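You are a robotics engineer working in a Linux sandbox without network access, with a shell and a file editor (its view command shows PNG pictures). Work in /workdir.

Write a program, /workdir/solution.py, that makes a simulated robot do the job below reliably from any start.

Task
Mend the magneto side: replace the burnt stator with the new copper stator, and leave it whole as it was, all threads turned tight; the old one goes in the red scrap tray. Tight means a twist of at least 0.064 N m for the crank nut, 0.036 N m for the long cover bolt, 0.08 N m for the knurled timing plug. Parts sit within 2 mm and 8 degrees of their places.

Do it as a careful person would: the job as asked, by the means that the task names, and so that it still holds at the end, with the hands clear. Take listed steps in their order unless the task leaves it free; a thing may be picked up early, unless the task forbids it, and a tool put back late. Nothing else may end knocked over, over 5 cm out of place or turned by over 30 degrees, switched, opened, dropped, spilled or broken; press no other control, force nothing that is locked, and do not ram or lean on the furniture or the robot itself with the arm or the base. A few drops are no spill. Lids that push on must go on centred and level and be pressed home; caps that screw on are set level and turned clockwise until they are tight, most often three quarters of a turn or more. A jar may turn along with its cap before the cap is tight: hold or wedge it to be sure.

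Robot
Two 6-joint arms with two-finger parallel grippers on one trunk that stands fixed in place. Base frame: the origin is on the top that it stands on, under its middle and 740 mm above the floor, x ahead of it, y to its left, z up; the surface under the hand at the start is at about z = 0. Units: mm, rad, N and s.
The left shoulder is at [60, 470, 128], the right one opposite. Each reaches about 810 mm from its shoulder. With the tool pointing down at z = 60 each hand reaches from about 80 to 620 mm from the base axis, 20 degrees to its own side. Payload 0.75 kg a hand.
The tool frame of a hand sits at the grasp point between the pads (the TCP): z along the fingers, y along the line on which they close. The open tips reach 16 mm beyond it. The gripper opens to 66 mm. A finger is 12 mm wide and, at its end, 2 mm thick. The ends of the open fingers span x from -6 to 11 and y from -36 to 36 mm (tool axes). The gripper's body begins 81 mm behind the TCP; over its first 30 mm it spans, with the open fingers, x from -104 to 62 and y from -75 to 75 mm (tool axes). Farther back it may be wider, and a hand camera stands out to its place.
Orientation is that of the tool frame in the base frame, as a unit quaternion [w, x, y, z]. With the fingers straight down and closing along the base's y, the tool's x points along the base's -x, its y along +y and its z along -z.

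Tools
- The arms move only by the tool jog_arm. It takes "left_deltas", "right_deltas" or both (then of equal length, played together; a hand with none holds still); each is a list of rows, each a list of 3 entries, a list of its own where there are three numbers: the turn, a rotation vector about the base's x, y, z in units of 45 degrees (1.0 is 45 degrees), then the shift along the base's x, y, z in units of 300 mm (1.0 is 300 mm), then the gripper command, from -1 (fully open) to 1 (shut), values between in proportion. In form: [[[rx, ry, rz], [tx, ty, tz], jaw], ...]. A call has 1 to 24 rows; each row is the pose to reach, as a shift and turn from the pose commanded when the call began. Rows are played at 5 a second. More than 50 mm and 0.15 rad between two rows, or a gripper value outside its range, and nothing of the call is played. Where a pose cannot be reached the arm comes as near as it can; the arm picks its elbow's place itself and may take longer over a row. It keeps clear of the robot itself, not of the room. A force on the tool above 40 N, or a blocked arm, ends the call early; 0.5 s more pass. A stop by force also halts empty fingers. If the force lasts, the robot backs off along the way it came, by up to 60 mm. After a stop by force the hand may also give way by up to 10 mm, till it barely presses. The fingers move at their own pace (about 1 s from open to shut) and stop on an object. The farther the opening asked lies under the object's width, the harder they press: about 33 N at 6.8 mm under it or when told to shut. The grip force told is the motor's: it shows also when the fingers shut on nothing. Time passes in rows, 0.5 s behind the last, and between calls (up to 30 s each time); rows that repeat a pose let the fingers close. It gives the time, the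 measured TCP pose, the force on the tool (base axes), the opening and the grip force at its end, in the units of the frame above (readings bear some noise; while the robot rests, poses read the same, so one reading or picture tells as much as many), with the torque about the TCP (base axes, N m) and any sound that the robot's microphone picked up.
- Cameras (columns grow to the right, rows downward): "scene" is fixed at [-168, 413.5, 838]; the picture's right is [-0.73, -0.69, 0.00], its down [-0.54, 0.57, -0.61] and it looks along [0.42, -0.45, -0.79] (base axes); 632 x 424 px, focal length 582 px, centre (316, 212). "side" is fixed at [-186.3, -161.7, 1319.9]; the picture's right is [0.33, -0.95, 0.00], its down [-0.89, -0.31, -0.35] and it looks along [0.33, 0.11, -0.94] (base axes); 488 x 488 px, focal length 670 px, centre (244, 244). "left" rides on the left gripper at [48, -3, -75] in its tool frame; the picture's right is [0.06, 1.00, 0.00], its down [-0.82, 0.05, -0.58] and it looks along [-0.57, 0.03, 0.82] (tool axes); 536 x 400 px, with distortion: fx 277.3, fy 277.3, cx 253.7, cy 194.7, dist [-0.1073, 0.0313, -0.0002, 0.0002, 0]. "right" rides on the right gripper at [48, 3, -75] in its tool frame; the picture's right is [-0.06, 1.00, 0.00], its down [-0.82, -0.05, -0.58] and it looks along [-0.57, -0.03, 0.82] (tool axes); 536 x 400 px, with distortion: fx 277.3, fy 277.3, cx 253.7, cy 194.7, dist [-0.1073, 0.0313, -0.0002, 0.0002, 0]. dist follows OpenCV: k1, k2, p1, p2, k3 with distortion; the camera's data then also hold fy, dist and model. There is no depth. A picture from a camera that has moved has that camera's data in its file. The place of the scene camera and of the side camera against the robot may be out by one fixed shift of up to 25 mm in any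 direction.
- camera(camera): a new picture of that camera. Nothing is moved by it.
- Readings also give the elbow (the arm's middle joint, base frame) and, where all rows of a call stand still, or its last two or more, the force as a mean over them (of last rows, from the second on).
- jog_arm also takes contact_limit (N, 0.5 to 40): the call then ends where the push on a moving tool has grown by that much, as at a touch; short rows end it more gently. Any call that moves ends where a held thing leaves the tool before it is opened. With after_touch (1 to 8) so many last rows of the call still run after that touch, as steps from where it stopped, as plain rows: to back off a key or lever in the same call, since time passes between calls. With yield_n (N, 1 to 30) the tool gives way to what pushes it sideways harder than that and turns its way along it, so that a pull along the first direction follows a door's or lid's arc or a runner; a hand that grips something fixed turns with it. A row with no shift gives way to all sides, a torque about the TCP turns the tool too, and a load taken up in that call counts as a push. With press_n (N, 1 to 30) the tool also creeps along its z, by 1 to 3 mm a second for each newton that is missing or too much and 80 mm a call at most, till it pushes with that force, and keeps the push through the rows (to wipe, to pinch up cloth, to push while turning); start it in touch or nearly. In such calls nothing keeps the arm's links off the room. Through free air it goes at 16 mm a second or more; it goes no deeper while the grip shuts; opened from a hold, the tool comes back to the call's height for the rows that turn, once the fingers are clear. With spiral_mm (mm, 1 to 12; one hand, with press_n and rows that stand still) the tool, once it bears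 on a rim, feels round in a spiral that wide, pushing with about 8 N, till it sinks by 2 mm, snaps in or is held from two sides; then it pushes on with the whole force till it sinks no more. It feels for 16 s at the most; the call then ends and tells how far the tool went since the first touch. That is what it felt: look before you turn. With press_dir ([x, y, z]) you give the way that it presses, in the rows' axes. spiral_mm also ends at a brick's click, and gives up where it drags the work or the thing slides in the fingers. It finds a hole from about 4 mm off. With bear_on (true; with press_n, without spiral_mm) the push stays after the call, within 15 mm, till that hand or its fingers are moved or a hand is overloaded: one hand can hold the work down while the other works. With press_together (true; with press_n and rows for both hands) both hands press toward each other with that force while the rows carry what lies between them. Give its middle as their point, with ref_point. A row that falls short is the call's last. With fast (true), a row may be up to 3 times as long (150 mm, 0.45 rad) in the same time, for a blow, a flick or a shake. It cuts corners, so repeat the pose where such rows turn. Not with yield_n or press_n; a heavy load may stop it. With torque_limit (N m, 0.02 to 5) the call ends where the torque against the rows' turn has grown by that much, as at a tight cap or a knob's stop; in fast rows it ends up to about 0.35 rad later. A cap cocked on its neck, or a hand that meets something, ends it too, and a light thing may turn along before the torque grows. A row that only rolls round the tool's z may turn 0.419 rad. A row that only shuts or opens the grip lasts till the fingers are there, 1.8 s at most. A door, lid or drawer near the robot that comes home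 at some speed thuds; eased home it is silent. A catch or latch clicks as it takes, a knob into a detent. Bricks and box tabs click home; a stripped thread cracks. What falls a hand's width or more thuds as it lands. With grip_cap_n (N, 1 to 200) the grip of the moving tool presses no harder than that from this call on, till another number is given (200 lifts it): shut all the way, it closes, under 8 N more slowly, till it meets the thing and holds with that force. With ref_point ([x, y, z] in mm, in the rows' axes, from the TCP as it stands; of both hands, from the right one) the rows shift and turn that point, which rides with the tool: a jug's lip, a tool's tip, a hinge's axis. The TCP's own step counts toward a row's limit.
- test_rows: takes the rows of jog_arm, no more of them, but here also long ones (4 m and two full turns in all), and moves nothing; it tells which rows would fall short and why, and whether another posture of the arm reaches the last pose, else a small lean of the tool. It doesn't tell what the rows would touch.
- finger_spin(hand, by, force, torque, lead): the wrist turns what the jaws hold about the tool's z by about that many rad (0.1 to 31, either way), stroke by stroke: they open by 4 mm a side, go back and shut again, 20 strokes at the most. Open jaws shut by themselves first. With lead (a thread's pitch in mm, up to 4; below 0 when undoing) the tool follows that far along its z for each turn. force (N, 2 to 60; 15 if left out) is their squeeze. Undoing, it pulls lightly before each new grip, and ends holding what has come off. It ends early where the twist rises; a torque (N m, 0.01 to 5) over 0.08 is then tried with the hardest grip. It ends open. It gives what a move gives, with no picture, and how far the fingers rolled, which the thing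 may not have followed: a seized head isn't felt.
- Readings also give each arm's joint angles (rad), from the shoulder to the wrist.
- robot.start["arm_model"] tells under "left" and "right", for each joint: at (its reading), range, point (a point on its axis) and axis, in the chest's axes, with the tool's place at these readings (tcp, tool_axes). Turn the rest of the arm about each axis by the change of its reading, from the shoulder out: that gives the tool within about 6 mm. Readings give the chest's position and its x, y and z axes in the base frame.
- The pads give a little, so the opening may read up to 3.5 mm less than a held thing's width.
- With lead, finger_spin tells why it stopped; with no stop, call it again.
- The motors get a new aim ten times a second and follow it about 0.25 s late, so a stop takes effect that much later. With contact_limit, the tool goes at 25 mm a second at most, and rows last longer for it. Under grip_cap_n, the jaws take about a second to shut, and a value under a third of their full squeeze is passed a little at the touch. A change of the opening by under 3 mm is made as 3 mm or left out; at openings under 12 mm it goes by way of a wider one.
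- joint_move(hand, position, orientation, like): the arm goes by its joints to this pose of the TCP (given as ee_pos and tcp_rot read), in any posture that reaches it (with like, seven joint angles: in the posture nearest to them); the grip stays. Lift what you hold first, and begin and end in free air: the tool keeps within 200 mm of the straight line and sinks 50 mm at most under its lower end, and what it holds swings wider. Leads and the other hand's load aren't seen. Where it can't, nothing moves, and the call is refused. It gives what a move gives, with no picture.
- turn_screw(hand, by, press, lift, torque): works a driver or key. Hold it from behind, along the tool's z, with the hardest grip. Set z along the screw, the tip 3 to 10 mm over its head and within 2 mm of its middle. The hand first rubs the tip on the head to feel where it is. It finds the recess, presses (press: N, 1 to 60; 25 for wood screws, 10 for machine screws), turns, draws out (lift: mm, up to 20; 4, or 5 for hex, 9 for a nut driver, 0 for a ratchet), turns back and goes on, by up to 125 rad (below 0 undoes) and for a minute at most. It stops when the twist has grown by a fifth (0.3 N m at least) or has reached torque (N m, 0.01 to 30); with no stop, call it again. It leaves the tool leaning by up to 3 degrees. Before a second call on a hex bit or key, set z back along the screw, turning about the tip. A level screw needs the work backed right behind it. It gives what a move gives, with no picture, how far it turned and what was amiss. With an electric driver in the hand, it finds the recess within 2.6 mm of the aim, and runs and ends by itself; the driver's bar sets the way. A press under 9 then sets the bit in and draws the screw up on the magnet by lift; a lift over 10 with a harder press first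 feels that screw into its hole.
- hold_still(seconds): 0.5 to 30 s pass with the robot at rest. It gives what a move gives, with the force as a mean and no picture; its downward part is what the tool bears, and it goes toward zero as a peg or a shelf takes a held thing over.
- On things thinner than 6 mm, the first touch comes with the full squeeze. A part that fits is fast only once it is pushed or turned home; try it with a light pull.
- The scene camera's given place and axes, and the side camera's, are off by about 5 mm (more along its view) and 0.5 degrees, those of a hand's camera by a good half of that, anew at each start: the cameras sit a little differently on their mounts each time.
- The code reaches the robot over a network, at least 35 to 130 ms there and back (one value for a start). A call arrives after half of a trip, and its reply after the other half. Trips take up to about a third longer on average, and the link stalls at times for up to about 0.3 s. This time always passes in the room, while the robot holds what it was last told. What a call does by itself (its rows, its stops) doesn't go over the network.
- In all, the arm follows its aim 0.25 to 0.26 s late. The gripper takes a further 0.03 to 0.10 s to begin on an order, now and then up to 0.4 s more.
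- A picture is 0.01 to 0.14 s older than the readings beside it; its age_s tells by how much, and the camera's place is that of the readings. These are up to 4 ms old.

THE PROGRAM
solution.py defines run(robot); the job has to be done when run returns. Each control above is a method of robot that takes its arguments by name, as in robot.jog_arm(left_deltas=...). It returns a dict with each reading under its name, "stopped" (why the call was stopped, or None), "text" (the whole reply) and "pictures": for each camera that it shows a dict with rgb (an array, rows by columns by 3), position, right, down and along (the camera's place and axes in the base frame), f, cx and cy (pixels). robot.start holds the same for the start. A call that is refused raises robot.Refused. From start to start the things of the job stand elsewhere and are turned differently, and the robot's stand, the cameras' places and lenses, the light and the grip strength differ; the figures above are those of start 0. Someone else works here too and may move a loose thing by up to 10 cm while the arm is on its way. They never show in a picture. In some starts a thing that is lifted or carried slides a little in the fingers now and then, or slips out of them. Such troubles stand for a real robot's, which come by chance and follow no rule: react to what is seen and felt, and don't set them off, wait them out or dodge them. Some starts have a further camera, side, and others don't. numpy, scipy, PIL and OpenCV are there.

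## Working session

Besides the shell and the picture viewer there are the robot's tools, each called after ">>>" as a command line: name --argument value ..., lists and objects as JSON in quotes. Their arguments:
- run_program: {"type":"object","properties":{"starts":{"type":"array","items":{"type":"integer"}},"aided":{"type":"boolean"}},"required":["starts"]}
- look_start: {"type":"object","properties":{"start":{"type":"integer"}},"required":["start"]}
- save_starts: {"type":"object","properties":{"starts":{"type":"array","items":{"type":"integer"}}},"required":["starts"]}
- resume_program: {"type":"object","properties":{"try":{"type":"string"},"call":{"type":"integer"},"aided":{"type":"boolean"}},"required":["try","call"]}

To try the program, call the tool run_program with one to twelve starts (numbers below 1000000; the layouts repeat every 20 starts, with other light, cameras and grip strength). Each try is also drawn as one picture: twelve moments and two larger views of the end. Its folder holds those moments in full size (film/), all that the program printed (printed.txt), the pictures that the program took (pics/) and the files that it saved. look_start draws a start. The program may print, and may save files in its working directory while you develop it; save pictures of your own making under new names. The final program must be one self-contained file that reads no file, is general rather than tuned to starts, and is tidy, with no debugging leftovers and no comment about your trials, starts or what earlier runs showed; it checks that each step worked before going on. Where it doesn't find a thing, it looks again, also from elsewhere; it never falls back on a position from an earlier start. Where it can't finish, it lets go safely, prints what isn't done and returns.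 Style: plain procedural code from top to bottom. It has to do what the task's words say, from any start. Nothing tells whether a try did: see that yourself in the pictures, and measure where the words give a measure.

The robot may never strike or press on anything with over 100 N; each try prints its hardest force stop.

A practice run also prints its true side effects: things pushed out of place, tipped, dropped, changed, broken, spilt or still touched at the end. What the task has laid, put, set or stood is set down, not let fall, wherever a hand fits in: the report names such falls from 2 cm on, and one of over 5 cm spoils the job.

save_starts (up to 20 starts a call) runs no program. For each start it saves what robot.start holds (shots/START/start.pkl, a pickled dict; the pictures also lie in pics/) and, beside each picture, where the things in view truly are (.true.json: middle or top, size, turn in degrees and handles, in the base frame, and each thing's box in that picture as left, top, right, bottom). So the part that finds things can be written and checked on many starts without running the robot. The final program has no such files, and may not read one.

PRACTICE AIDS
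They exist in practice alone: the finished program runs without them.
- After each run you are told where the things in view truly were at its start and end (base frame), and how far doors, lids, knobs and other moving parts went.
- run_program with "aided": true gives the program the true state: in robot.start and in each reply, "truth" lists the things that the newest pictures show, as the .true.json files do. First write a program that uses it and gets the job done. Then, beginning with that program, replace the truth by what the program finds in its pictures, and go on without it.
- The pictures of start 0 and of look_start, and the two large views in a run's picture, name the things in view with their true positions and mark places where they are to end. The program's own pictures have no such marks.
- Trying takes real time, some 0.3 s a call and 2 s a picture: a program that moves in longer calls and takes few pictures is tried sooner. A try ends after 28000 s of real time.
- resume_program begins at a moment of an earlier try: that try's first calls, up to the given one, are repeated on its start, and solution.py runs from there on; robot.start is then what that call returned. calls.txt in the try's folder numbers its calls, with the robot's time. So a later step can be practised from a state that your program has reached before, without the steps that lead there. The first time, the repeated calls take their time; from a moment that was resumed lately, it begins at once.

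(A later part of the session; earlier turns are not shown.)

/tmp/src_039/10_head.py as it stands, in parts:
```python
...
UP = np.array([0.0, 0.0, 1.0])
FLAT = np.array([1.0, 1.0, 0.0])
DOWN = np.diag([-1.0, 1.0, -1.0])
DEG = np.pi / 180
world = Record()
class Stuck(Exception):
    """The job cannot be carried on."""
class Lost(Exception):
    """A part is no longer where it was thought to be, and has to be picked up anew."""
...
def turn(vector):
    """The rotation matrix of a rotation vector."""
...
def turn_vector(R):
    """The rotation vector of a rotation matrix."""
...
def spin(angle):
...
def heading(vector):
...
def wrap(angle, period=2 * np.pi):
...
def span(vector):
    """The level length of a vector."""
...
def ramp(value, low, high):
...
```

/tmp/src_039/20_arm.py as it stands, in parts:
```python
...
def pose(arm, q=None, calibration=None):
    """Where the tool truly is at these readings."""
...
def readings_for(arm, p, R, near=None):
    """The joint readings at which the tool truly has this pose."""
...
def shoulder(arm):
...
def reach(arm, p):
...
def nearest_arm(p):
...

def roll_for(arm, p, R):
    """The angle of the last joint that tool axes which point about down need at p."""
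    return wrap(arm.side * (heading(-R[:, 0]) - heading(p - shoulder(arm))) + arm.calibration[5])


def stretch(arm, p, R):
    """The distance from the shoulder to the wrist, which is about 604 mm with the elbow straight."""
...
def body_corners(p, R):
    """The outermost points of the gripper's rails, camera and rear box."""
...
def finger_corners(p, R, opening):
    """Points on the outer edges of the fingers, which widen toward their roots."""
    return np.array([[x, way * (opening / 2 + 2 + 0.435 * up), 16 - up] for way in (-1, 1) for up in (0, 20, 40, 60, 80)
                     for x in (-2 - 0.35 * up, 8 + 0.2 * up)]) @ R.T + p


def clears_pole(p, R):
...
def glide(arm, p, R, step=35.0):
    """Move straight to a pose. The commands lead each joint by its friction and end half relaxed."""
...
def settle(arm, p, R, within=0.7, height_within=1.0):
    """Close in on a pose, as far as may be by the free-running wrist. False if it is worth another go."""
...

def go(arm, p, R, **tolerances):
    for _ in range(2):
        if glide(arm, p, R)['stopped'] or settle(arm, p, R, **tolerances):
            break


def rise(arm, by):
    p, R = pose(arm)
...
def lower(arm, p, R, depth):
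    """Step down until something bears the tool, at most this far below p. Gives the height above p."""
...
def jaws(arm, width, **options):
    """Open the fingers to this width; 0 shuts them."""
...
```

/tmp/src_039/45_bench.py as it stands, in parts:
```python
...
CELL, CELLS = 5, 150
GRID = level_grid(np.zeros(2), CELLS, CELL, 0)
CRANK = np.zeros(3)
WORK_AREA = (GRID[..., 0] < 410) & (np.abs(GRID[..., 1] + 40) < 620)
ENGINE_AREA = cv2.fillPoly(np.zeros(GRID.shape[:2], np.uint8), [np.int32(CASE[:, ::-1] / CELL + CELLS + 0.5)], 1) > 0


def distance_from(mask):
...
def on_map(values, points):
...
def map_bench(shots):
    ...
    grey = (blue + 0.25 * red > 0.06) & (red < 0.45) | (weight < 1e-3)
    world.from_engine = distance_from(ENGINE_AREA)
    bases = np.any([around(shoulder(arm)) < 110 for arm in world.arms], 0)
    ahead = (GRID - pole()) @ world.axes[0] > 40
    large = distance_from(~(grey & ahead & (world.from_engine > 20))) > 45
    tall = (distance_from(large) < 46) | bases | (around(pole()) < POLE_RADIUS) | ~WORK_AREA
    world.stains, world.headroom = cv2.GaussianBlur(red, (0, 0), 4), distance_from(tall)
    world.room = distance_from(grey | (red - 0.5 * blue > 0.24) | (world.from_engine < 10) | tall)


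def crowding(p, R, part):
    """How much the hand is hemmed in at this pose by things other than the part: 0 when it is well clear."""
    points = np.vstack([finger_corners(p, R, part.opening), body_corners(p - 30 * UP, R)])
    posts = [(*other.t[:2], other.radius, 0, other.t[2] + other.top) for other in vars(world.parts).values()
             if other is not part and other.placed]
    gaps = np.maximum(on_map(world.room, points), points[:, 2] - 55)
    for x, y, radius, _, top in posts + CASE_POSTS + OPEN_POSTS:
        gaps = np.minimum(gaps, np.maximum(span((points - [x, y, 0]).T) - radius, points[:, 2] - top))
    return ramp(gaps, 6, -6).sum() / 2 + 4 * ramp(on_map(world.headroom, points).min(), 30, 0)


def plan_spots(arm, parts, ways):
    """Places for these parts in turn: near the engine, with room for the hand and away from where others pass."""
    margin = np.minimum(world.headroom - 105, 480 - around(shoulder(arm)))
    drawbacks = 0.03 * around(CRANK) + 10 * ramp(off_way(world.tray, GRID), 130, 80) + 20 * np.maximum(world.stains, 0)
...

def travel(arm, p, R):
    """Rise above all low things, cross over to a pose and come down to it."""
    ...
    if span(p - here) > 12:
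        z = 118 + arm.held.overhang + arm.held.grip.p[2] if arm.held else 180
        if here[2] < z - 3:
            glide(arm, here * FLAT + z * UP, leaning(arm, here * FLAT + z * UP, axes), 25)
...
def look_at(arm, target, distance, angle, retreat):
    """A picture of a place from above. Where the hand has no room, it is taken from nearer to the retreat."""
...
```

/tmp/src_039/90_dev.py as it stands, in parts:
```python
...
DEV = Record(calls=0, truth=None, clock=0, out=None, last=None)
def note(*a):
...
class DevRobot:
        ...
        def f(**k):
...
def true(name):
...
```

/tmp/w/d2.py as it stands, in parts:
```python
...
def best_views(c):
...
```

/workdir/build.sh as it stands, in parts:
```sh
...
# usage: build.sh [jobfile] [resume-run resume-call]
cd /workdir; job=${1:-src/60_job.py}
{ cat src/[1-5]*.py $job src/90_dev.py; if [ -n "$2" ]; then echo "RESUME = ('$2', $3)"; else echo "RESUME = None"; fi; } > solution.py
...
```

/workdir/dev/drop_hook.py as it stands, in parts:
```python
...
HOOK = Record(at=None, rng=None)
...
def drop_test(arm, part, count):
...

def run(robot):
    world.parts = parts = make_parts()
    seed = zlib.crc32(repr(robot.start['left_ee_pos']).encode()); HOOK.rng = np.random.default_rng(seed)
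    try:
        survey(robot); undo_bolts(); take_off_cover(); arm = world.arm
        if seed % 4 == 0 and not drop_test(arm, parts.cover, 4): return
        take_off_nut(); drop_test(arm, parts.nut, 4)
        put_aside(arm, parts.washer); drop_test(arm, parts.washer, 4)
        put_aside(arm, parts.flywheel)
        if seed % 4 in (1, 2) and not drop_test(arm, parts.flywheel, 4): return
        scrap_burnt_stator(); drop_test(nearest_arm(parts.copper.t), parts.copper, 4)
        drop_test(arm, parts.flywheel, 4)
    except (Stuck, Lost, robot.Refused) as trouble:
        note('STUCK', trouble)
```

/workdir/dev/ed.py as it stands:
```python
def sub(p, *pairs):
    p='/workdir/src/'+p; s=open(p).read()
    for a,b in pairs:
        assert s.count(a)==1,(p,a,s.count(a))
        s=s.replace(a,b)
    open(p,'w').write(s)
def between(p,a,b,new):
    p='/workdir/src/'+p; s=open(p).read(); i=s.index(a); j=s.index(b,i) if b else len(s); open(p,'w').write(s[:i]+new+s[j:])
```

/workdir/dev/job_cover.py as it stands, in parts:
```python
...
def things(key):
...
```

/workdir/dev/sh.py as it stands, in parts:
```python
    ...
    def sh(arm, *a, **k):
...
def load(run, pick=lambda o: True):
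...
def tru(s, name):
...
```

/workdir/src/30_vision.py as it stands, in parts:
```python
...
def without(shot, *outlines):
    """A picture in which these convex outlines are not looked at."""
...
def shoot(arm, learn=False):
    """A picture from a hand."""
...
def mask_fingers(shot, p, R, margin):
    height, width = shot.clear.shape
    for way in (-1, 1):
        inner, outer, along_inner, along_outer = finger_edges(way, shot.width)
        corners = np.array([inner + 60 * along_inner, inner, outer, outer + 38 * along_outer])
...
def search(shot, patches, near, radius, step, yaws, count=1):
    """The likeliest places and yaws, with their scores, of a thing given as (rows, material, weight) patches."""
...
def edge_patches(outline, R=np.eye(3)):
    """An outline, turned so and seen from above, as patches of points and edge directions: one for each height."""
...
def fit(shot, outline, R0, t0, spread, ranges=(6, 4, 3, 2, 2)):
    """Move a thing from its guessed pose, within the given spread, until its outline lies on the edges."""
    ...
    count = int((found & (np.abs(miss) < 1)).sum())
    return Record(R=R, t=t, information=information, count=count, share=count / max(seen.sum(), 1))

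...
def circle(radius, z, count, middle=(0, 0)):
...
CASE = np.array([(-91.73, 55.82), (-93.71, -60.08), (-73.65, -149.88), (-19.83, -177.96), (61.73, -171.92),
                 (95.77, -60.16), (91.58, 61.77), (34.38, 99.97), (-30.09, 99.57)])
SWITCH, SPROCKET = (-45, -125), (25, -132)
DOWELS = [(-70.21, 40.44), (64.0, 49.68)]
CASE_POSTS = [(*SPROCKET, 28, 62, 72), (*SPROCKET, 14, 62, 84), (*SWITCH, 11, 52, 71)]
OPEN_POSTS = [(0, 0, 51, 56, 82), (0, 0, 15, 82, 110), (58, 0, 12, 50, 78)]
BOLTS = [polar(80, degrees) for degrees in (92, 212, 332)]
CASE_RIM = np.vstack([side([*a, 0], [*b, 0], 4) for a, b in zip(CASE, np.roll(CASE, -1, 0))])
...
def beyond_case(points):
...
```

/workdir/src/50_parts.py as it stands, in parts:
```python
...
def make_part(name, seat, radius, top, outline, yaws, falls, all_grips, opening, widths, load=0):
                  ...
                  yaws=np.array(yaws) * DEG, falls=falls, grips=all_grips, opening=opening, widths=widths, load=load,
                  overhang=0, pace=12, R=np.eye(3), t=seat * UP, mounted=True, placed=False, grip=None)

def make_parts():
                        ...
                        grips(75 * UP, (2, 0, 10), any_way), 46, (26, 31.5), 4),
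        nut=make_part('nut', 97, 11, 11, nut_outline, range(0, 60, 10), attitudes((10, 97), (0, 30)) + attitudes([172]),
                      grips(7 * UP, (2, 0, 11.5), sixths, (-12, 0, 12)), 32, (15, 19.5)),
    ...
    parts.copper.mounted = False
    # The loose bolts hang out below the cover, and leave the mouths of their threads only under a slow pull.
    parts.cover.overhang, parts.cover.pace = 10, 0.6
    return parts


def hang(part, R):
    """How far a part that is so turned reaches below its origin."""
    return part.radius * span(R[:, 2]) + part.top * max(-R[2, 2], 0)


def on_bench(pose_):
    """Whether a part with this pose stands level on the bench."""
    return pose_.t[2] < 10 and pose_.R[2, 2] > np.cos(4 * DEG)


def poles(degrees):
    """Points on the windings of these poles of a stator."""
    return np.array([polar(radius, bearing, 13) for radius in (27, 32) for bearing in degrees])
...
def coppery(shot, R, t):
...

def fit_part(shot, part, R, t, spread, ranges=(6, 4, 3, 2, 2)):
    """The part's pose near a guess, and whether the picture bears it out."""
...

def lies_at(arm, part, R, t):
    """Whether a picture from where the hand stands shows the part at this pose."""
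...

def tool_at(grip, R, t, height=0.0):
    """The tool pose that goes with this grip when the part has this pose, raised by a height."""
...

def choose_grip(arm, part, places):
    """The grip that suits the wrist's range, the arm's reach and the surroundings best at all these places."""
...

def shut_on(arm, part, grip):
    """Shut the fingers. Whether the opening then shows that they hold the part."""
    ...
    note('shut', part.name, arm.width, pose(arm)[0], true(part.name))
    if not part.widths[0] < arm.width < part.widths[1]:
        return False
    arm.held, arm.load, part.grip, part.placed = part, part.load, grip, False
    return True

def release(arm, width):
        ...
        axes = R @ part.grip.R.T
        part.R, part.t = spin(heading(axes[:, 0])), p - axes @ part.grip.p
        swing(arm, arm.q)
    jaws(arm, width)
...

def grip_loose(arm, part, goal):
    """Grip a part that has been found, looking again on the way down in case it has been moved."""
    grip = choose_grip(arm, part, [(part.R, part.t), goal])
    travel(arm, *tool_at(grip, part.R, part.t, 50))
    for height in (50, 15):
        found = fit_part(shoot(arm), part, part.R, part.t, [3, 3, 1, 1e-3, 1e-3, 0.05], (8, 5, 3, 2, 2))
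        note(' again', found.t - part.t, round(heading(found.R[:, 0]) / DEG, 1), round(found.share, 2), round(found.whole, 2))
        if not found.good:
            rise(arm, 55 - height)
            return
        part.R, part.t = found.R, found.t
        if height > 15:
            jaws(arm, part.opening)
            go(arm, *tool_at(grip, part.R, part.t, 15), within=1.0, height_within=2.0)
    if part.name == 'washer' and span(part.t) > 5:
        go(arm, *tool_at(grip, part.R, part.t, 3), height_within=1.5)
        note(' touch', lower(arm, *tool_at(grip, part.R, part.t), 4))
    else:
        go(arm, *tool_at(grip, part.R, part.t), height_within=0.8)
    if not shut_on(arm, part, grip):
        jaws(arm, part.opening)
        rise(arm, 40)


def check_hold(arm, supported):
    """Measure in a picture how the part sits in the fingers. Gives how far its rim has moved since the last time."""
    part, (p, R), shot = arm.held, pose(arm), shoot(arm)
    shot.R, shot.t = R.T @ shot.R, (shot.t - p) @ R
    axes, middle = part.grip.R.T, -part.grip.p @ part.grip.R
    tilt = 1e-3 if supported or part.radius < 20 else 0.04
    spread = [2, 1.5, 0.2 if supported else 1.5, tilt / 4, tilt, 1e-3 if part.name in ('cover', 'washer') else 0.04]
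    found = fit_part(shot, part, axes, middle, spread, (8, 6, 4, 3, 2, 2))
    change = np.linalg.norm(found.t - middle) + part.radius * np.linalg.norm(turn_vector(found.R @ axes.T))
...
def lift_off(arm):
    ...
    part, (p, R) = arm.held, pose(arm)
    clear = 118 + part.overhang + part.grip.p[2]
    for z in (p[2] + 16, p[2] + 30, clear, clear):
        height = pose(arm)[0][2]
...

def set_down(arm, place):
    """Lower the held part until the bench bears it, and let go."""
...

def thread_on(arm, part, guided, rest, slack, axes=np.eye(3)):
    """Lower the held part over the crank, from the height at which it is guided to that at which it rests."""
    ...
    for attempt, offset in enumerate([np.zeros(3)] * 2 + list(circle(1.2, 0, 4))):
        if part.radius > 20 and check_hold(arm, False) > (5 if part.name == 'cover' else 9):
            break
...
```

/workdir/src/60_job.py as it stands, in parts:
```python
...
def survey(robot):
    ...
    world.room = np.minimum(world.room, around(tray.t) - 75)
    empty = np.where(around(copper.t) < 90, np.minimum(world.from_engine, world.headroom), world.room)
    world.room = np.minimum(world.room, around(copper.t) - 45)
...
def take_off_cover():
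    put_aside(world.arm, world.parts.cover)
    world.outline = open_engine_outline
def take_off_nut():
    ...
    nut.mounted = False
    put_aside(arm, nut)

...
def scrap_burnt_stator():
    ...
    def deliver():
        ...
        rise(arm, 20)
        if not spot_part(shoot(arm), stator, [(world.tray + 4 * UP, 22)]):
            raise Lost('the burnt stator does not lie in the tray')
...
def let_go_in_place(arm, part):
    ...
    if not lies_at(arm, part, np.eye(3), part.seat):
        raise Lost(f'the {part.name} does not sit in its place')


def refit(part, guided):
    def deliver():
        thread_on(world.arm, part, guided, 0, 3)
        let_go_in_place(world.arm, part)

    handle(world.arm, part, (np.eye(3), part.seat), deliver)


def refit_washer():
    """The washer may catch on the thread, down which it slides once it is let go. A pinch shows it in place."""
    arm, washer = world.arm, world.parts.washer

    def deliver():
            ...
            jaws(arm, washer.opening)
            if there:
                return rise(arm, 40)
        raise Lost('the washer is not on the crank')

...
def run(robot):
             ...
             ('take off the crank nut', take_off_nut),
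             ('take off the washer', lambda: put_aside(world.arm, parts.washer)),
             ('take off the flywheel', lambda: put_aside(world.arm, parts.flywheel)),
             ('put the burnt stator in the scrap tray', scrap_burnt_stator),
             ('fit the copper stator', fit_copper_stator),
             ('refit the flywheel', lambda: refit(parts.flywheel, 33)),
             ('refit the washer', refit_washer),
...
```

View /tmp/m.png

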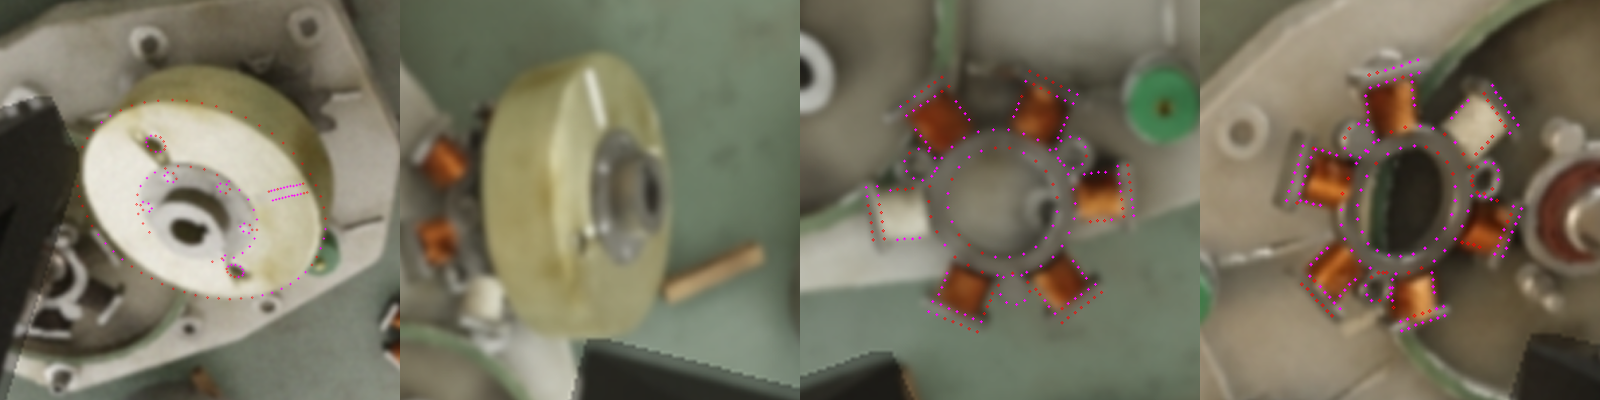

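```bash
cd /workdir; cat > /tmp/w/e3.py <<'E'
exec(open('/workdir/dev/ed.py').read())
sub('50_parts.py', ('mounted=True, placed=False, grip=None)', 'mounted=True, placed=False, fallen=False,\n                  grip=None)'),
('''def on_bench(pose_):
    """Whether a part with this pose stands level on the bench."""
    return pose_.t[2] < 10 and pose_.R[2, 2] > np.cos(4 * DEG)


''', ''))
between('50_parts.py', 'def fit_part(', 'def lies_at(', '''def fit_outline(shot, part, R, t, spread, ranges=(6, 4, 3, 2, 2)):
    """Where a part has fallen, it may as well be brighter as darker than what lies round it."""
    def outline(eye):
        *shape, contrast = part.outline(eye)
        return *shape, contrast * (not part.fallen)

    return fit(shot, outline, R, t, spread, ranges)


def fit_part(shot, part, R, t, spread, ranges=(6, 4, 3, 2, 2)):
    """The part's pose near a guess, and whether the picture bears it out."""
    found = fit_outline(shot, part, R, t, spread, ranges)
    if part.name == 'cover':
        found.R = along_ribs(shot, turn(np.cross(R[:, 2], found.R[:, 2])) @ R, found.t, 4, 0.1)
    found.whole = found.count / len(part.outline((shot.t - t) @ R)[0])
    found.good = found.share > (0.75 if part.small else 0.6) and found.whole > 0.35
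    return found


def leeway(part, shift):
    """The spread for fitting a loose part: one that stands on the bench has a known height and no tilt."""
    if part.fallen:
        return [shift, shift, 1.5 if part.small else shift] + [0.02 * shift] * 3
    return [shift, shift, 0.4 * shift, 1e-3, 1e-3, 0.025 * shift]


def examine(shot, part, guess):
    """Fit a part where the search has put it, and settle which way round it lies."""
    spread = leeway(part, 5)
    found = fit_outline(shot, part, guess.R, guess.t, spread)
    R, t = turn(np.cross(guess.R[:, 2], found.R[:, 2])) @ guess.R, found.t
    if part.name == 'cover':
        R = along_ribs(shot, R, t, 90, 1)
        R = max(R, R @ spin(np.pi),
                key=lambda R: search(shot, edge_patches(loose_heads_outline, R), t, 3, 1, [0])[0].score)
    elif not part.small:
        R = max((found.R @ spin(yaw) for yaw in part.yaws),
                key=lambda R: fit_outline(shot, part, R, t, spread, (3, 2)).count)
    found = fit_part(shot, part, R, t, spread)
    found.good &= found.whole > 0.55
    if 'stator' in part.name:
        found.R = max((found.R @ spin(third * 120 * DEG) for third in range(3)), key=lambda R: coppery(shot, R, found.t))
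        found.good &= (coppery(shot, found.R, found.t) > 0.4) == (part.name == 'copper stator')
    return found


def resting_places(part, near):
    """Where a loose part may lie: the middle and radius of each level area."""
    places = [(near * FLAT, 260), (world.tray + 4 * UP, 50)]
    if part.fallen and span(near) < 260:
        places += [(np.array([0, -40, 50.5]), 140)]
        places += [(82.5 * UP, 50), (part.seat, 3), (part.seat + 7 * UP, 3)] if part.small else [(np.array([0, -40, 66]), 140)]
    if part.fallen and part.small and world.parts.cover.placed:
        places.append((world.parts.cover.t + 55 * UP, 65))
    return places


LOOKALIKES = [circle(14, 86, 12, SPROCKET), circle(11, 72, 12, SWITCH), circle(11, 76, 12, COIL),
              *(circle(7, 70, 12, at) for at in DOWELS), *(circle(7, 60, 12, at) for at in BOLTS)]


def spot_part(shot, part, places):
    """The best fit of a part in one of these places: standing level or, if it has fallen, in any way."""
    guesses, candidates = [], [Record(good=False, count=0, whole=0)]
    for middle, radius in places:
        view = without(shot, *LOOKALIKES, *[CASE_RIM[:, :3] + 50 * UP] * int(middle[2] < 10)) if part.small else shot
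        for R in part.falls if part.fallen else [np.eye(3)]:
            step, yaws = (3, np.arange(0, 360, 15) * DEG) if part.fallen else (2, part.yaws)
            for guess in search(view, edge_patches(part.outline, R), middle + hang(part, R) * UP, radius,
                                1.25 if part.small else step, yaws, 2):
                guess.R, guess.view = guess.R @ R, view
                if guess.score > 0.3 and (middle[2] > 10 or beyond_case(guess.t) > 0):
                    guesses.append(guess)
    for guess in sorted(guesses, key=lambda guess: -guess.score)[:10 if part.fallen else 3]:
        found = examine(guess.view, part, guess)
        candidates.append(found)
        note(' guess', part.name, round(guess.score, 2), found.t, round(heading(found.R[:, 0]) / DEG, 1), 't', round(np.arccos(min(1, found.R[2, 2])) / DEG), round(found.share, 2), round(found.whole, 2), found.count, found.good)
    return max(candidates, key=lambda found: (found.good, found.whole))


def find(arm, part):
    """Look for a loose part: first where it was last, then from other sides and from places round about."""
    jaws(arm, 66)
    last, distance = part.t * FLAT, 240 if part.small else 270
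    views = [(last, distance, 0), (last, distance + 60, 1.8), (last, distance + 60, -1.8)]
    views += [(last + offset, distance + 60, 0) for offset in circle(170, 0, 6)]
    for target, distance, angle in views:
        shot = look_at(arm, target + 60 * UP * (beyond_case(target) < 30), distance, angle, part.spot)
        for part.fallen in (False, True):
            found = spot_part(shot, part, resting_places(part, target))
            if part.fallen and found.whole > 0.4:
                close = look_at(arm, found.t + part.top * found.R[:, 2] / 2, 190 + part.radius, angle, part.spot)
                found = spot_part(close, part, resting_places(part, found.t))
            if found.good:
                part.R, part.t = found.R, found.t
                note('found', part.name, part.t, round(heading(part.R[:, 0]) / DEG, 1), 't', round(np.arccos(min(1, found.R[2, 2])) / DEG), true(part.name))
                return True
    part.fallen = False
    return False


''')
sub('30_vision.py', ('SWITCH, SPROCKET = (-45, -125), (25, -132)', 'SWITCH, SPROCKET, COIL = (-45, -125), (25, -132), (58, 0)'),
('(58, 0, 12, 50, 78)]', '(*COIL, 12, 50, 78)]'))
E
python /tmp/w/e3.py
cat > /tmp/w/d3.py <<'E'
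exec(open('/tmp/w/d2.py').read().split("if __name__")[0])
world.parts = make_parts(); world.tray = np.array([0, 260., 0]); quiet = open('/dev/null', 'w')
for c in cases:
    if c['name'] in sys.argv[1].split(',') and c['at'][2] > -10:
        part = [p for p in vars(world.parts).values() if p.name == c['name']][0]
        S = best_views(c); out = []
        for s in S[:int(sys.argv[2])] + S[-1:]:
            DEV.out = sys.stdout if len(sys.argv) > 3 else quiet
            part.fallen = True
            t0 = time.time(); f = spot_part(s, part, resting_places(part, c['at'] + [30, 30, 0]))
            if f.count:
                centre = f.t + f.R @ ([0, 0, part.top / 2] if part.name != 'cover' else [-1, 9, 34])
                out.append(f"{s.call} {'G' if f.good else '-'} {np.round(centre - c['at']).astype(int).tolist()} t{np.arccos(min(1, f.R[2, 2])) / DEG:.0f} {f.share:.2f} {f.whole:.2f}")
            else: out.append(f'{s.call} none')
        print(c['run'][-3:], c['name'], c['at'], c['tilt'], ' | '.join(out))
E
(python /tmp/w/d3.py nut,washer 2 > /tmp/w/o1.txt 2>&1 & python /tmp/w/d3.py "flywheel,copper stator,cover" 2 > /tmp/w/o2.txt 2>&1; wait); head -70 /tmp/w/o1.txt; head -40 /tmp/w/o2.txt; python - <<'E'
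import pickle
a=pickle.load(open('/tmp/w/askew.pkl','rb')); print(type(a), len(a), type(a[0]), a[0].keys() if hasattr(a[0],'keys') else [type(x) for x in a[0]])
E
```

```text
200 nut [11. 40. 88.] 180.0 361 G [0, 2, 0] t164 1.00 1.00 | 364 G [-16, -10, -29] t167 0.92 0.92 | 367 G [-37, -19, -29] t171 0.83 0.75
202 nut [-85.  81.   6.] 180.0 385 G [-2, -1, 0] t174 0.98 0.98 | 382 G [-1, -1, 0] t177 0.95 0.95 | 393 G [-1, -2, 0] t179 0.97 0.97
203 nut [-43. -36.  60.] 97.0 325 G [1, 2, 2] t101 0.93 1.25 | 325 G [1, 2, 2] t101 0.93 1.25
203 washer [ 24. -53.  57.] 152.0 484 G [-1, 273, -49] t31 0.91 0.91 | 459 G [-1, 0, 0] t29 0.79 0.79 | 482 - [283, 116, -55] t8 0.73 0.73
205 nut [-251.  172.    9.] 102.0 361 G [0, -1, 2] t99 0.80 0.80 | 346 G [2, -1, 3] t92 0.91 0.91 | 379 - [100, -175, 0] t117 0.67 0.84
207 nut [ 55. -89.  58.] 165.0 363 G [0, 0, -2] t163 0.77 0.97 | 363 G [0, 0, -2] t163 0.77 0.97
207 washer [  1. -55.  52.] 0.0 511 G [59, -211, -50] t6 0.80 0.80 | 538 - [60, -211, -50] t9 0.75 0.75 | 555 - [60, -211, -50] t15 0.73 0.73
210 nut [-55.  -1.  60.] 90.0 378 G [10, 8, 0] t110 0.77 0.65 | 376 G [9, -10, 32] t104 0.80 0.80 | 376 G [9, -10, 32] t104 0.80 0.80
210 washer [-24. -22.  85.] 6.0 524 G [1, 0, 2] t8 0.96 0.96 | 526 G [-1, 0, -2] t7 0.91 0.91 | 519 G [10, 13, -28] t21 0.86 0.86
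215 nut [-24.  93.  56.] 180.0 435 G [0, 0, -1] t170 1.00 1.00 | 410 G [1, 0, -1] t169 1.00 1.00 | 447 - [89, -191, 1] t16 0.56 0.56
215 washer [-95. 104.   2.] 0.0 508 G [0, 2, 3] t44 0.95 0.95 | 508 G [0, 2, 3] t44 0.95 0.95
215 washer [-27.  29.  84.] 0.0 571 G [0, 0, 1] t1 0.89 0.89 | 594 G [0, 1, 2] t5 0.91 0.91 | 606 G [228, -213, -77] t32 0.80 0.80
216 nut [-57. -10.  59.] 102.0 371 G [0, 1, 4] t104 0.82 0.82 | 365 - [-7, 6, 5] t89 0.61 0.61 | 368 - [25, 248, -52] t8 0.61 0.76
219 nut [41. 84. 56.] 0.0 389 G [215, -21, -46] t119 0.77 0.73 | 389 G [215, -21, -46] t119 0.77 0.73
219 washer [76. 90.  2.] 0.0 451 G [0, -1, -1] t3 0.98 0.98 | 451 G [0, -1, -1] t3 0.98 0.98
211 washer [ 25. -51.  57.] 154 440 - [-20, 52, 32] t42 0.73 0.73 | 414 - [185, -94, -50] t23 0.75 0.75 | 460 G [35, -214, -50] t23 0.77 0.77
203 copper stator [-68. -73.  64.] 10.0 604 G [0, 0, 0] t12 0.71 0.71 | 628 G [0, 1, -1] t11 0.68 0.68 | 616 none
203 flywheel [-123.  -67.   50.] 51.0 678 - [143, 230, 0] t42 0.53 0.54 | 701 G [-1, 1, -4] t51 0.75 0.74 | 686 none
207 flywheel [ 13. -97.  91.] 18.0 615 G [-1, 0, -1] t18 0.87 0.87 | 639 G [-1, 0, -1] t18 0.89 0.89 | 618 - [216, -133, -41] t54 0.51 0.51
210 flywheel [  4. -27.  92.] 31.0 631 G [0, 1, -3] t30 0.95 0.82 | 654 G [1, 0, -3] t31 0.92 0.81 | 661 - [-230, 59, -61] t18 0.53 0.52
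212 cover [ 45. -14. 103.] 16.0 299 G [0, 0, 2] t16 0.97 0.69 | 322 G [0, 0, 2] t16 1.00 0.71 | 319 none
215 copper stator [ -48. -123.   60.] 5.0 737 G [0, 0, 0] t4 0.83 0.83 | 714 G [0, 0, 0] t5 0.83 0.83 | 752 - [198, -77, -33] t9 0.53 0.53
219 copper stator [-36. -52.  67.] 17.0 724 G [0, 0, 0] t17 0.78 0.78 | 704 G [-1, 0, 0] t17 0.92 0.92 | 742 - [241, -162, -35] t26 0.57 0.57
219 flywheel [-237.  226.    5.] 62.0 797 none | 799 G [173, 21, 30] t36 0.66 0.67 | 820 noneTraceback (most recent call last):
  File "<stdin>", line 2, in <module>
TypeError: 'types.SimpleNamespace' object is not iterable
```

```bash
cd /workdir; cat > /tmp/w/e4.py <<'E'
exec(open('/workdir/dev/ed.py').read())
sub('30_vision.py', ('share=count / max(seen.sum(), 1))', 'share=count / max(seen.sum(), 1),\n                  whole=count / len(points))'))
sub('20_arm.py',
('''def roll_for(arm, p, R):
    """The angle of the last joint that tool axes which point about down need at p."""
    return wrap(arm.side * (heading(-R[:, 0]) - heading(p - shoulder(arm))) + arm.calibration[5])


''', ''),
('''for way in (-1, 1) for up in (0, 20, 40, 60, 80)
                     for x in''', '''for way in (-1, 1)
                     for up in (0, 10, 25, 42, 60, 80) for x in'''))
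sub('45_bench.py',
('''ENGINE_AREA = cv2.fillPoly(np.zeros(GRID.shape[:2], np.uint8), [np.int32(CASE[:, ::-1] / CELL + CELLS + 0.5)], 1) > 0
''', '''FROM_ENGINE = np.float32(np.maximum(beyond_case(GRID), 0))
'''),
('''    world.from_engine = distance_from(ENGINE_AREA)
''', ''),
('(world.from_engine > 20)', '(FROM_ENGINE > 20)'), ('(world.from_engine < 10)', '(FROM_ENGINE < 10)'),
('''        z = 118 + arm.held.overhang + arm.held.grip.p[2] if arm.held else 180
''', '''        z = max(clear_height(arm.held, axes), clear_height(arm.held, R)) if arm.held else 180
'''),
('''def travel(''', '''def hang(part, R):
    """How far a part that is so turned reaches below its origin."""
    return part.radius * span(R[:, 2]) + part.top * max(-R[2, 2], 0)


def clear_height(part, R):
    """The height at which a tool that is so turned carries the part over all low things."""
    axes = R @ part.grip.R.T
    return 118 + max(part.overhang + hang(part, axes) + axes[2] @ part.grip.p, 16)


def travel('''))
between('45_bench.py', 'def crowding(', 'def plan_spots(', '''def crowding(p, R, part):
    """How much the hand is hemmed in at this pose by things other than the part: 0 when it is well clear."""
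    points = np.vstack([finger_corners(p, R, part.opening), body_corners(p + 30 * R[:, 2], R)])
    z = points[:, 2]
    posts = [(*other.t[:2], other.radius, 0, other.t[2] + other.top) for other in vars(world.parts).values()
             if other is not part and (other.placed or other.mounted)]
    gaps = [np.maximum(span((points - [x, y, 0]).T) - radius, z - top) for x, y, radius, _, top in posts + FIXED_POSTS]
    gaps += [np.maximum(beyond_case(points), z - 45), np.maximum(np.abs(span(points.T) - 70) - 3, z - 60)]
    unknown = np.maximum(on_map(world.room, points), z - 55)
    return (ramp(np.min(gaps + [unknown], 0), 6, -6).sum() / 2 + 1.5 * ramp(np.array(gaps), 1, -3).sum()
            + 4 * ramp(on_map(world.headroom, points).min(), 30, 0))


''')
sub('45_bench.py', ('CRANK = np.zeros(3)\n', 'CRANK = np.zeros(3)\nFIXED_POSTS = CASE_POSTS + OPEN_POSTS[1:] + [(*at, 6, 50, 70) for at in DOWELS]\n'))
sub('60_job.py', ('np.minimum(world.from_engine, world.headroom)', 'np.minimum(FROM_ENGINE, world.headroom)'),
('''        if not spot_part(shoot(arm), stator, [(world.tray + 4 * UP, 22)]):''', '''        if not spot_part(shoot(arm), stator, [(world.tray + 4 * UP, 22)]).good:'''),
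('''        raise Lost(f'the {part.name} does not sit in its place')
''', '''        raise Lost(f'the {part.name} does not sit in its place')
    part.R, part.t, part.mounted = np.eye(3), part.seat, True
'''),
('''            if there:
''', '''            if there:
                washer.t, washer.mounted = washer.seat, True
'''),
('''def refit(part, guided):
    def deliver():
        thread_on(world.arm, part, guided, 0, 3)
        let_go_in_place(world.arm, part)

    handle(world.arm, part, (np.eye(3), part.seat), deliver)
''', '''def refit(part, guided):
    def deliver():
        thread_on(world.arm, part, guided, 0, 3)
        let_go_in_place(world.arm, part)

    handle(world.arm, part, (np.eye(3), part.seat), deliver)


def refit_flywheel():
    refit(world.parts.flywheel, 33)
'''),
("lambda: refit(parts.flywheel, 33))", "refit_flywheel)"),
("lambda: put_aside(world.arm, parts.washer))", "lambda: put_aside(parts.washer))"),
("lambda: put_aside(world.arm, parts.flywheel))", "lambda: put_aside(parts.flywheel))"),
("put_aside(world.arm, world.parts.cover)", "put_aside(world.parts.cover)"), ("put_aside(arm, nut)", "put_aside(nut)"))
sub('50_parts.py',
('''def hang(part, R):
    """How far a part that is so turned reaches below its origin."""
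    return part.radius * span(R[:, 2]) + part.top * max(-R[2, 2], 0)


''', ''),
('''    found.whole = found.count / len(part.outline((shot.t - t) @ R)[0])
''', ''),
('''fallen=False,
                  grip=None)''', '''fallen=False,
                  grip=None, failed=[])'''),
('''    # The loose bolts hang out below the cover, and leave the mouths of their threads only under a slow pull.
    parts.cover.overhang, parts.cover.pace = 10, 0.6
''', '''    # The loose bolts hang out below the cover. They and the nut leave the mouth of a thread only under a slow pull.
    parts.cover.overhang = 10
    parts.cover.pace = parts.nut.pace = 0.6
'''),
('''                if guess.score > 0.3 and (middle[2] > 10 or beyond_case(guess.t) > 0):
''', '''                if guess.score > 0.3 and could_lie(part, guess.t, middle[2]):
'''),
('''LOOKALIKES = [''', '''def could_lie(part, t, level):
    """Whether something bears a part at this level there, and nothing else is known to stand in its place."""
    others = [other for other in vars(world.parts).values() if other is not part and (other.placed or other.mounted)]
    beneath = [other for other in others if span(t - other.t) < other.radius and other.t[2] + other.top > level + 1]
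    if level < 10:
        free = not part.fallen or level > 0 or on_map(world.room, t) > 2 or beyond_case(t) < 50
        return free and beyond_case(t) > 0 and not beneath
    if not part.small:
        return beyond_case(t) < 25
    return level > 90 or (beyond_case(t) < 0 and not beneath if level < 52 else bool(beneath))


LOOKALIKES = ['''))
between('50_parts.py', 'def choose_grip(', 'def shut_on(', '''def awkwardness(arm, part, p, R):
    """How badly a tool pose suits the wrist's range, the arm's reach and the surroundings."""
    try:
        *_, pitch, rolled = readings_for(arm, p, R)
    except Stuck:
        return 100
    wrist = 0.05 * rolled ** 2 + 20 * ramp(abs(rolled), 2.6, 3.0) + 20 * ramp(abs(pitch - 1.25), 0.8, 1.0)
    return wrist + 6 * ramp(stretch(arm, p + 50 * UP, R), 555, 605) + crowding(p, R, part) + 10 * (not clears_pole(p, R))


def choose_grip(arm, part, places):
    """The grip that is least awkward at all these places, leans least and is unlike those that have just failed."""
    def cost(grip):
        failures = sum(ramp(np.linalg.norm(turn_vector(R.T @ part.R @ grip.R)), 0.7, 0) for R in part.failed)
        return (sum(awkwardness(arm, part, *tool_at(grip, *place)) for place in places)
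                + (3 if part.fallen else 20) * (1 + grip.R[2, 2]) + 3 * failures)

    return min(righting_grips(part) if tumbled(part) else part.grips, key=cost)


def tumbled(part):
    return part.name == 'crank nut' and part.R[2, 2] < 0.7


def righting_grips(nut):
    """Grips on the flange of a tumbled nut. They lean, if there is room, against the turn that will right it."""
    hinges = np.arange(0, 360, 30) if nut.R[2, 2] < -0.85 else np.array([heading(nut.R[:, 2]) / DEG - 90])
    return [Record(R=nut.R.T @ grip.R, p=grip.p @ nut.R) for turned, lean in zip((0, 180), FULL_LEANS)
            for grip in grips(3 * nut.R[:, 2], (3, 0, 10), hinges + turned, (0, lean / 2, lean))]


''')
sub('50_parts.py',
("make_part('nut',", "make_part('crank nut',"),
('''    if not part.widths[0] < arm.width < part.widths[1]:
        return False
    arm.held, arm.load, part.grip, part.placed = part, part.load, grip, False
''', '''    if not part.widths[0] < arm.width < part.widths[1] + 3 * tumbled(part):
        return False
    arm.held, arm.load, part.grip, part.placed, part.failed = part, part.load, grip, False, []
'''),
('''        part.R, part.t = spin(heading(axes[:, 0])), p - axes @ part.grip.p
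''', '''        part.R, part.t, part.fallen = spin(heading(axes[:, 0])), p - axes @ part.grip.p, False
'''),
('''def tool_at(''', '''# How far the hand can lean either way about its closing line with the fingertips on the bench, in degrees.
FULL_LEANS = (-45, 32)


def tool_at('''))
between('50_parts.py', 'def grip_loose(', 'def check_hold(', '''def grip_loose(arm, part, goal):
    """Grip a part that has been found, looking again on the way in, in case it has been moved."""
    def before(distance):
        p, R = tool_at(grip, part.R, part.t)
        return p - distance * R[:, 2], R

    grip = choose_grip(arm, part, [(part.R, part.t)] + [goal] * (not part.fallen))
    note(' grip', np.round(part.R @ grip.R[:, 2], 2), round(heading(part.R @ grip.R[:, 1]) / DEG), round(awkwardness(arm, part, *before(0)), 1))
    travel(arm, *before(50))
    for distance in (50, 15):
        found = fit_part(shoot(arm), part, part.R, part.t, leeway(part, 3), (8, 5, 3, 2, 2))
        note(' again', found.t - part.t, round(heading(found.R[:, 0]) / DEG, 1), 't', round(np.arccos(min(1, found.R[2, 2])) / DEG), round(found.share, 2), round(found.whole, 2))
        if not found.good:
            break
        part.R, part.t = found.R, found.t
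        if distance == 50:
            jaws(arm, part.opening)
            if not go(arm, *before(15), within=1.0, height_within=2.0):
                break
    else:
        if part.small and (part.fallen or part.name == 'washer') and span(part.t) > 5:
            there = go(arm, *before(4), height_within=1.5) and lower(arm, *before(0), 4) < 5
        else:
            there = go(arm, *before(0), height_within=0.8)
        if there and shut_on(arm, part, grip):
            return
        jaws(arm, part.opening)
    part.failed.append(part.R @ grip.R)
    glide(arm, *before(50))


''')
sub('20_arm.py', ('''def go(arm, p, R, **tolerances):
    for _ in range(2):
        if glide(arm, p, R)['stopped'] or settle(arm, p, R, **tolerances):
            break
''', '''def go(arm, p, R, **tolerances):
    """Move to a pose and close in on it. False if something is in the way."""
    for _ in range(2):
        if glide(arm, p, R)['stopped'] or settle(arm, p, R, **tolerances):
            break
    return np.linalg.norm(p - pose(arm)[0]) < 5
'''))
sub('50_parts.py',
('''    tilt = 1e-3 if supported or part.radius < 20 else 0.04''', '''    tilt = 1e-3 if supported or part.small else 0.04'''),
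('''    clear = 118 + part.overhang + part.grip.p[2]
''', '''    clear = clear_height(part, R)
'''),
('if part.radius > 20 and check_hold', 'if not part.small and check_hold'))
between('50_parts.py', 'def set_down(', 'def thread_on(', '''def set_down(arm, place, R=np.eye(3)):
    """Lower the held part until the bench bears it, and let go."""
    part = arm.held
    travel(arm, *tool_at(part.grip, R, place, 14))
    height = lower(arm, *tool_at(part.grip, R, place), 14)
    note('down', part.name, round(height, 1), true(part.name))
    if height > 12:
        rise(arm, 20)
        raise Stuck(f'the {part.name} meets something where it is to be set down')
    release(arm, part.opening)
    part.placed = True
    rise(arm, 30)


def turn_over(arm, nut):
    """Set a tumbled nut down turned as far toward upright as the hand can lean."""
    axes = max((DOWN @ turn([0, lean * DEG, 0]) @ nut.grip.R.T for lean in FULL_LEANS), key=lambda R: R[2, 2])
    place = nut.spot + hang(nut, axes) * UP
    set_down(arm, place, min((spin(degrees * DEG) @ axes for degrees in range(0, 360, 15)),
                             key=lambda R: awkwardness(arm, nut, *tool_at(nut.grip, R, place))))


def pick_up(arm, part, goal):
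    """One try at gripping a part, wherever it is. False if it is out of sight or reach."""
    if part.mounted:
        grip_mounted(arm, part, goal)
        return True
    if not find(arm, part):
        return False
    if part.small and world.parts.flywheel.mounted and span(part.t) < 67 and part.t[2] < 75:
        return False
    grip_loose(arm, part, goal)
    if arm.held:
        check_hold(arm, not part.fallen)
    return True


def dig_out(part, put_back):
    """Get at a small part that may have fallen into the gap round the flywheel."""
    parts, part.t, part.placed = world.parts, CRANK, False
    above = [(each, refit) for each, refit in ((parts.washer, refit_washer), (parts.flywheel, refit_flywheel))
             if each.mounted]
    for each, _ in above:
        put_aside(each)
    put_aside(part)
    for _, refit in reversed(above if put_back else []):
        refit()


def handle(arm, part, goal, deliver):
    """Pick a part up and deliver it. If it is missed or slips out, look for it and begin again."""
    to_crank, felt_for = span(goal[1]) < 20, False
    for _ in range(12):
        try:
            if arm.held or pick_up(arm, part, goal):
                if not arm.held:
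                    continue
                if span(part.t) < 20:
                    lift_off(arm)
                if tumbled(part):
                    turn_over(arm, part)
                elif to_crank and part.fallen:
                    set_down(arm, part.spot)
                else:
                    return deliver()
            elif span(part.t) < 20 and not felt_for:
                part.mounted = part.fallen = felt_for = True
            elif part.small and world.parts.flywheel.mounted:
                dig_out(part, to_crank)
            else:
                raise Stuck(f'the {part.name} was not found')
        except Lost as trouble:
            note('LOST', trouble, pose(arm)[0], true(part.name))
            release(arm, 66)
            part.mounted = False
            rise(arm, 20)
    raise Stuck(f'the {part.name} could not be moved')


def put_aside(part):
    if not part.placed:
        handle(world.arm, part, (np.eye(3), part.spot), lambda: set_down(world.arm, part.spot))


''')
E
python /tmp/w/e4.py; grep -n "'nut'\|roll_for\|from_engine\|fit_askew\|radius [<>] 20" src/*.py
```

```text
src/50_parts.py:16:    return Record(name=name, seat=seat * UP, radius=radius, top=top, small=radius < 20, outline=outline,
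```

```bash
cd /workdir; cat > /tmp/w/e5.py <<'E'
exec(open('/workdir/dev/ed.py').read())
sub('50_parts.py',
('''        shot = look_at(arm, target + 60 * UP * (beyond_case(target) < 30), distance, angle, part.spot)
        for part.fallen in (False, True):
            found = spot_part(shot, part, resting_places(part, target))
            if part.fallen and found.whole > 0.4:
                close = look_at(arm, found.t + part.top * found.R[:, 2] / 2, 190 + part.radius, angle, part.spot)
                found = spot_part(close, part, resting_places(part, found.t))
            if found.good:
                part.R, part.t = found.R, found.t
                note('found', part.name, part.t, round(heading(part.R[:, 0]) / DEG, 1), 't', round(np.arccos(min(1, found.R[2, 2])) / DEG), true(part.name))
                return True
''', '''        found = look_for(arm, part, target + 60 * UP * (beyond_case(target) < 30), distance, angle)
        if part.fallen and found.whole > 0.4:
            found = look_for(arm, part, found.t + part.top * found.R[:, 2] / 2, 190 + part.radius, angle)
        if found.good:
            part.R, part.t = found.R, found.t
            note('found', part.name, part.t, round(heading(part.R[:, 0]) / DEG, 1), 't', round(np.arccos(min(1, found.R[2, 2])) / DEG), true(part.name))
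            return True
'''),
('''def find(arm, part):''', '''def look_for(arm, part, target, distance, angle):
    """Take a picture and seek the part in it, first as standing on the bench and then as fallen."""
    shot = look_at(arm, target, distance, angle, part.spot)
    for fallen in (False, True):
        part.fallen = fallen
        found = spot_part(shot, part, resting_places(part, target))
        if found.good:
            break
    return found


def find(arm, part):'''),
('''                + (3 if part.fallen else 20) * (1 + grip.R[2, 2]) + 3 * failures)

''', '''                + lean_weight * (1 + grip.R[2, 2]) + 3 * failures)

    lean_weight = 3 if part.fallen else 20 if 'stator' in part.name else 150
'''),
('''        if part.small and (part.fallen or part.name == 'washer') and span(part.t) > 5:''', '''        if tumbled(part) or (part.name == 'washer' and span(part.t) > 5):'''),
('''                elif to_crank and part.fallen:''', '''                elif to_crank and (part.t[2] > 10 or part.R[2, 2] < 0.99):'''),
('part.mounted = part.fallen = felt_for = True', 'part.mounted = felt_for = True'))
E
python /tmp/w/e5.py
python - <<'E'
s=open('/workdir/dev/drop_hook.py').read()
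s=s.replace('put_aside(arm, ','put_aside(')
s=s[:s.index('def run(robot)')]+'''def run(robot):
    world.parts = parts = make_parts()
    seed = zlib.crc32(repr(robot.start['left_ee_pos']).encode()) + SEED; HOOK.rng = np.random.default_rng(seed)
    try:
        survey(robot); undo_bolts(); take_off_cover(); arm = world.arm
        if seed % 4 == 0 and not drop_test(arm, parts.cover, 2): return
        take_off_nut(); drop_test(arm, parts.nut, 2)
        put_aside(parts.washer); drop_test(arm, parts.washer, 3)
        put_aside(parts.flywheel)
        if seed % 4 in (1, 2) and not drop_test(arm, parts.flywheel, 3): return
        scrap_burnt_stator(); drop_test(nearest_arm(parts.copper.t), parts.copper, 3)
        drop_test(arm, parts.flywheel, 3)
    except (Stuck, Lost, robot.Refused) as trouble:
        note('STUCK', trouble)
SEED = 0
'''
open('/workdir/dev/drop_hook.py','w').write(s)
E
cat > /tmp/w/d5.py <<'E'
exec(open('/workdir/dev/sh.py').read())
world.parts = make_parts(); world.tray = np.array([0, 260., 0]); quiet = open('/dev/null', 'w'); DEV.out = quiet
world.room = np.full(GRID.shape[:2], 50, np.float32)
part = world.parts.cover; part.fallen = True; part.mounted = False
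for s in pickle.load(open('/tmp/w/askew.pkl', 'rb'))[:10]:
    f = spot_part(s, part, resting_places(part, CRANK)); t = [t for t in s.truth if 'magneto cover' in t['name']][0]; p = tru(s, 'plug')[0]
    print(s.call, f.good, f.count and (f.t + f.R[:, 2] * 70 - p, round(np.arccos(min(1, f.R[2, 2])) / DEG), round(heading(f.R[:, 0]) / DEG), round(f.share, 2), round(f.whole, 2)), t['tilt'], t['yaw'] + 90)
E
sed -i 's/^world.parts = make_parts();/world.room = np.full(GRID.shape[:2], 50, np.float32); world.parts = make_parts();/' /tmp/w/d3.py
(python /tmp/w/d5.py > /tmp/w/o1.txt 2>&1 & python /tmp/w/d3.py "nut,washer" 2 2>&1 | head -3; wait); head -20 /tmp/w/o1.txt
```

```text
Traceback (most recent call last):
  File "/tmp/w/d3.py", line 5, in <module>
    part = [p for p in vars(world.parts).values() if p.name == c['name']][0]
476 True (array([-0.07, -0.15,  0.42]), 7, 0, np.float64(0.92), 0.67) 7 0.0
478 True (array([-0.5 , -1.08,  2.13]), 7, 0, np.float64(0.94), 0.87) 7 0.0
480 True (array([0.13, 0.09, 0.57]), 7, 0, np.float64(0.88), 0.81) 7 0.0
483 True (array([ 0.52, -0.1 ,  2.05]), 7, 0, np.float64(0.82), 0.82) 7 0.0
485 True (array([-0.14,  0.07,  0.65]), 7, 0, np.float64(0.97), 0.7) 7 0.0
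488 False (array([ 19.9 , 123.69, -29.62]), 19, 0, np.float64(0.44), 0.39) 7 0.0
727 True (array([-0.24, -0.26,  0.17]), 5, -173, np.float64(0.84), 0.78) 5 8.0
729 True (array([-0.21, -0.91,  0.11]), 5, 8, np.float64(0.96), 0.96) 5 8.0
732 True (array([ 0.2 , -0.38, -0.65]), 6, 8, np.float64(0.8), 0.8) 5 8.0
736 False 0 5 8.0
```

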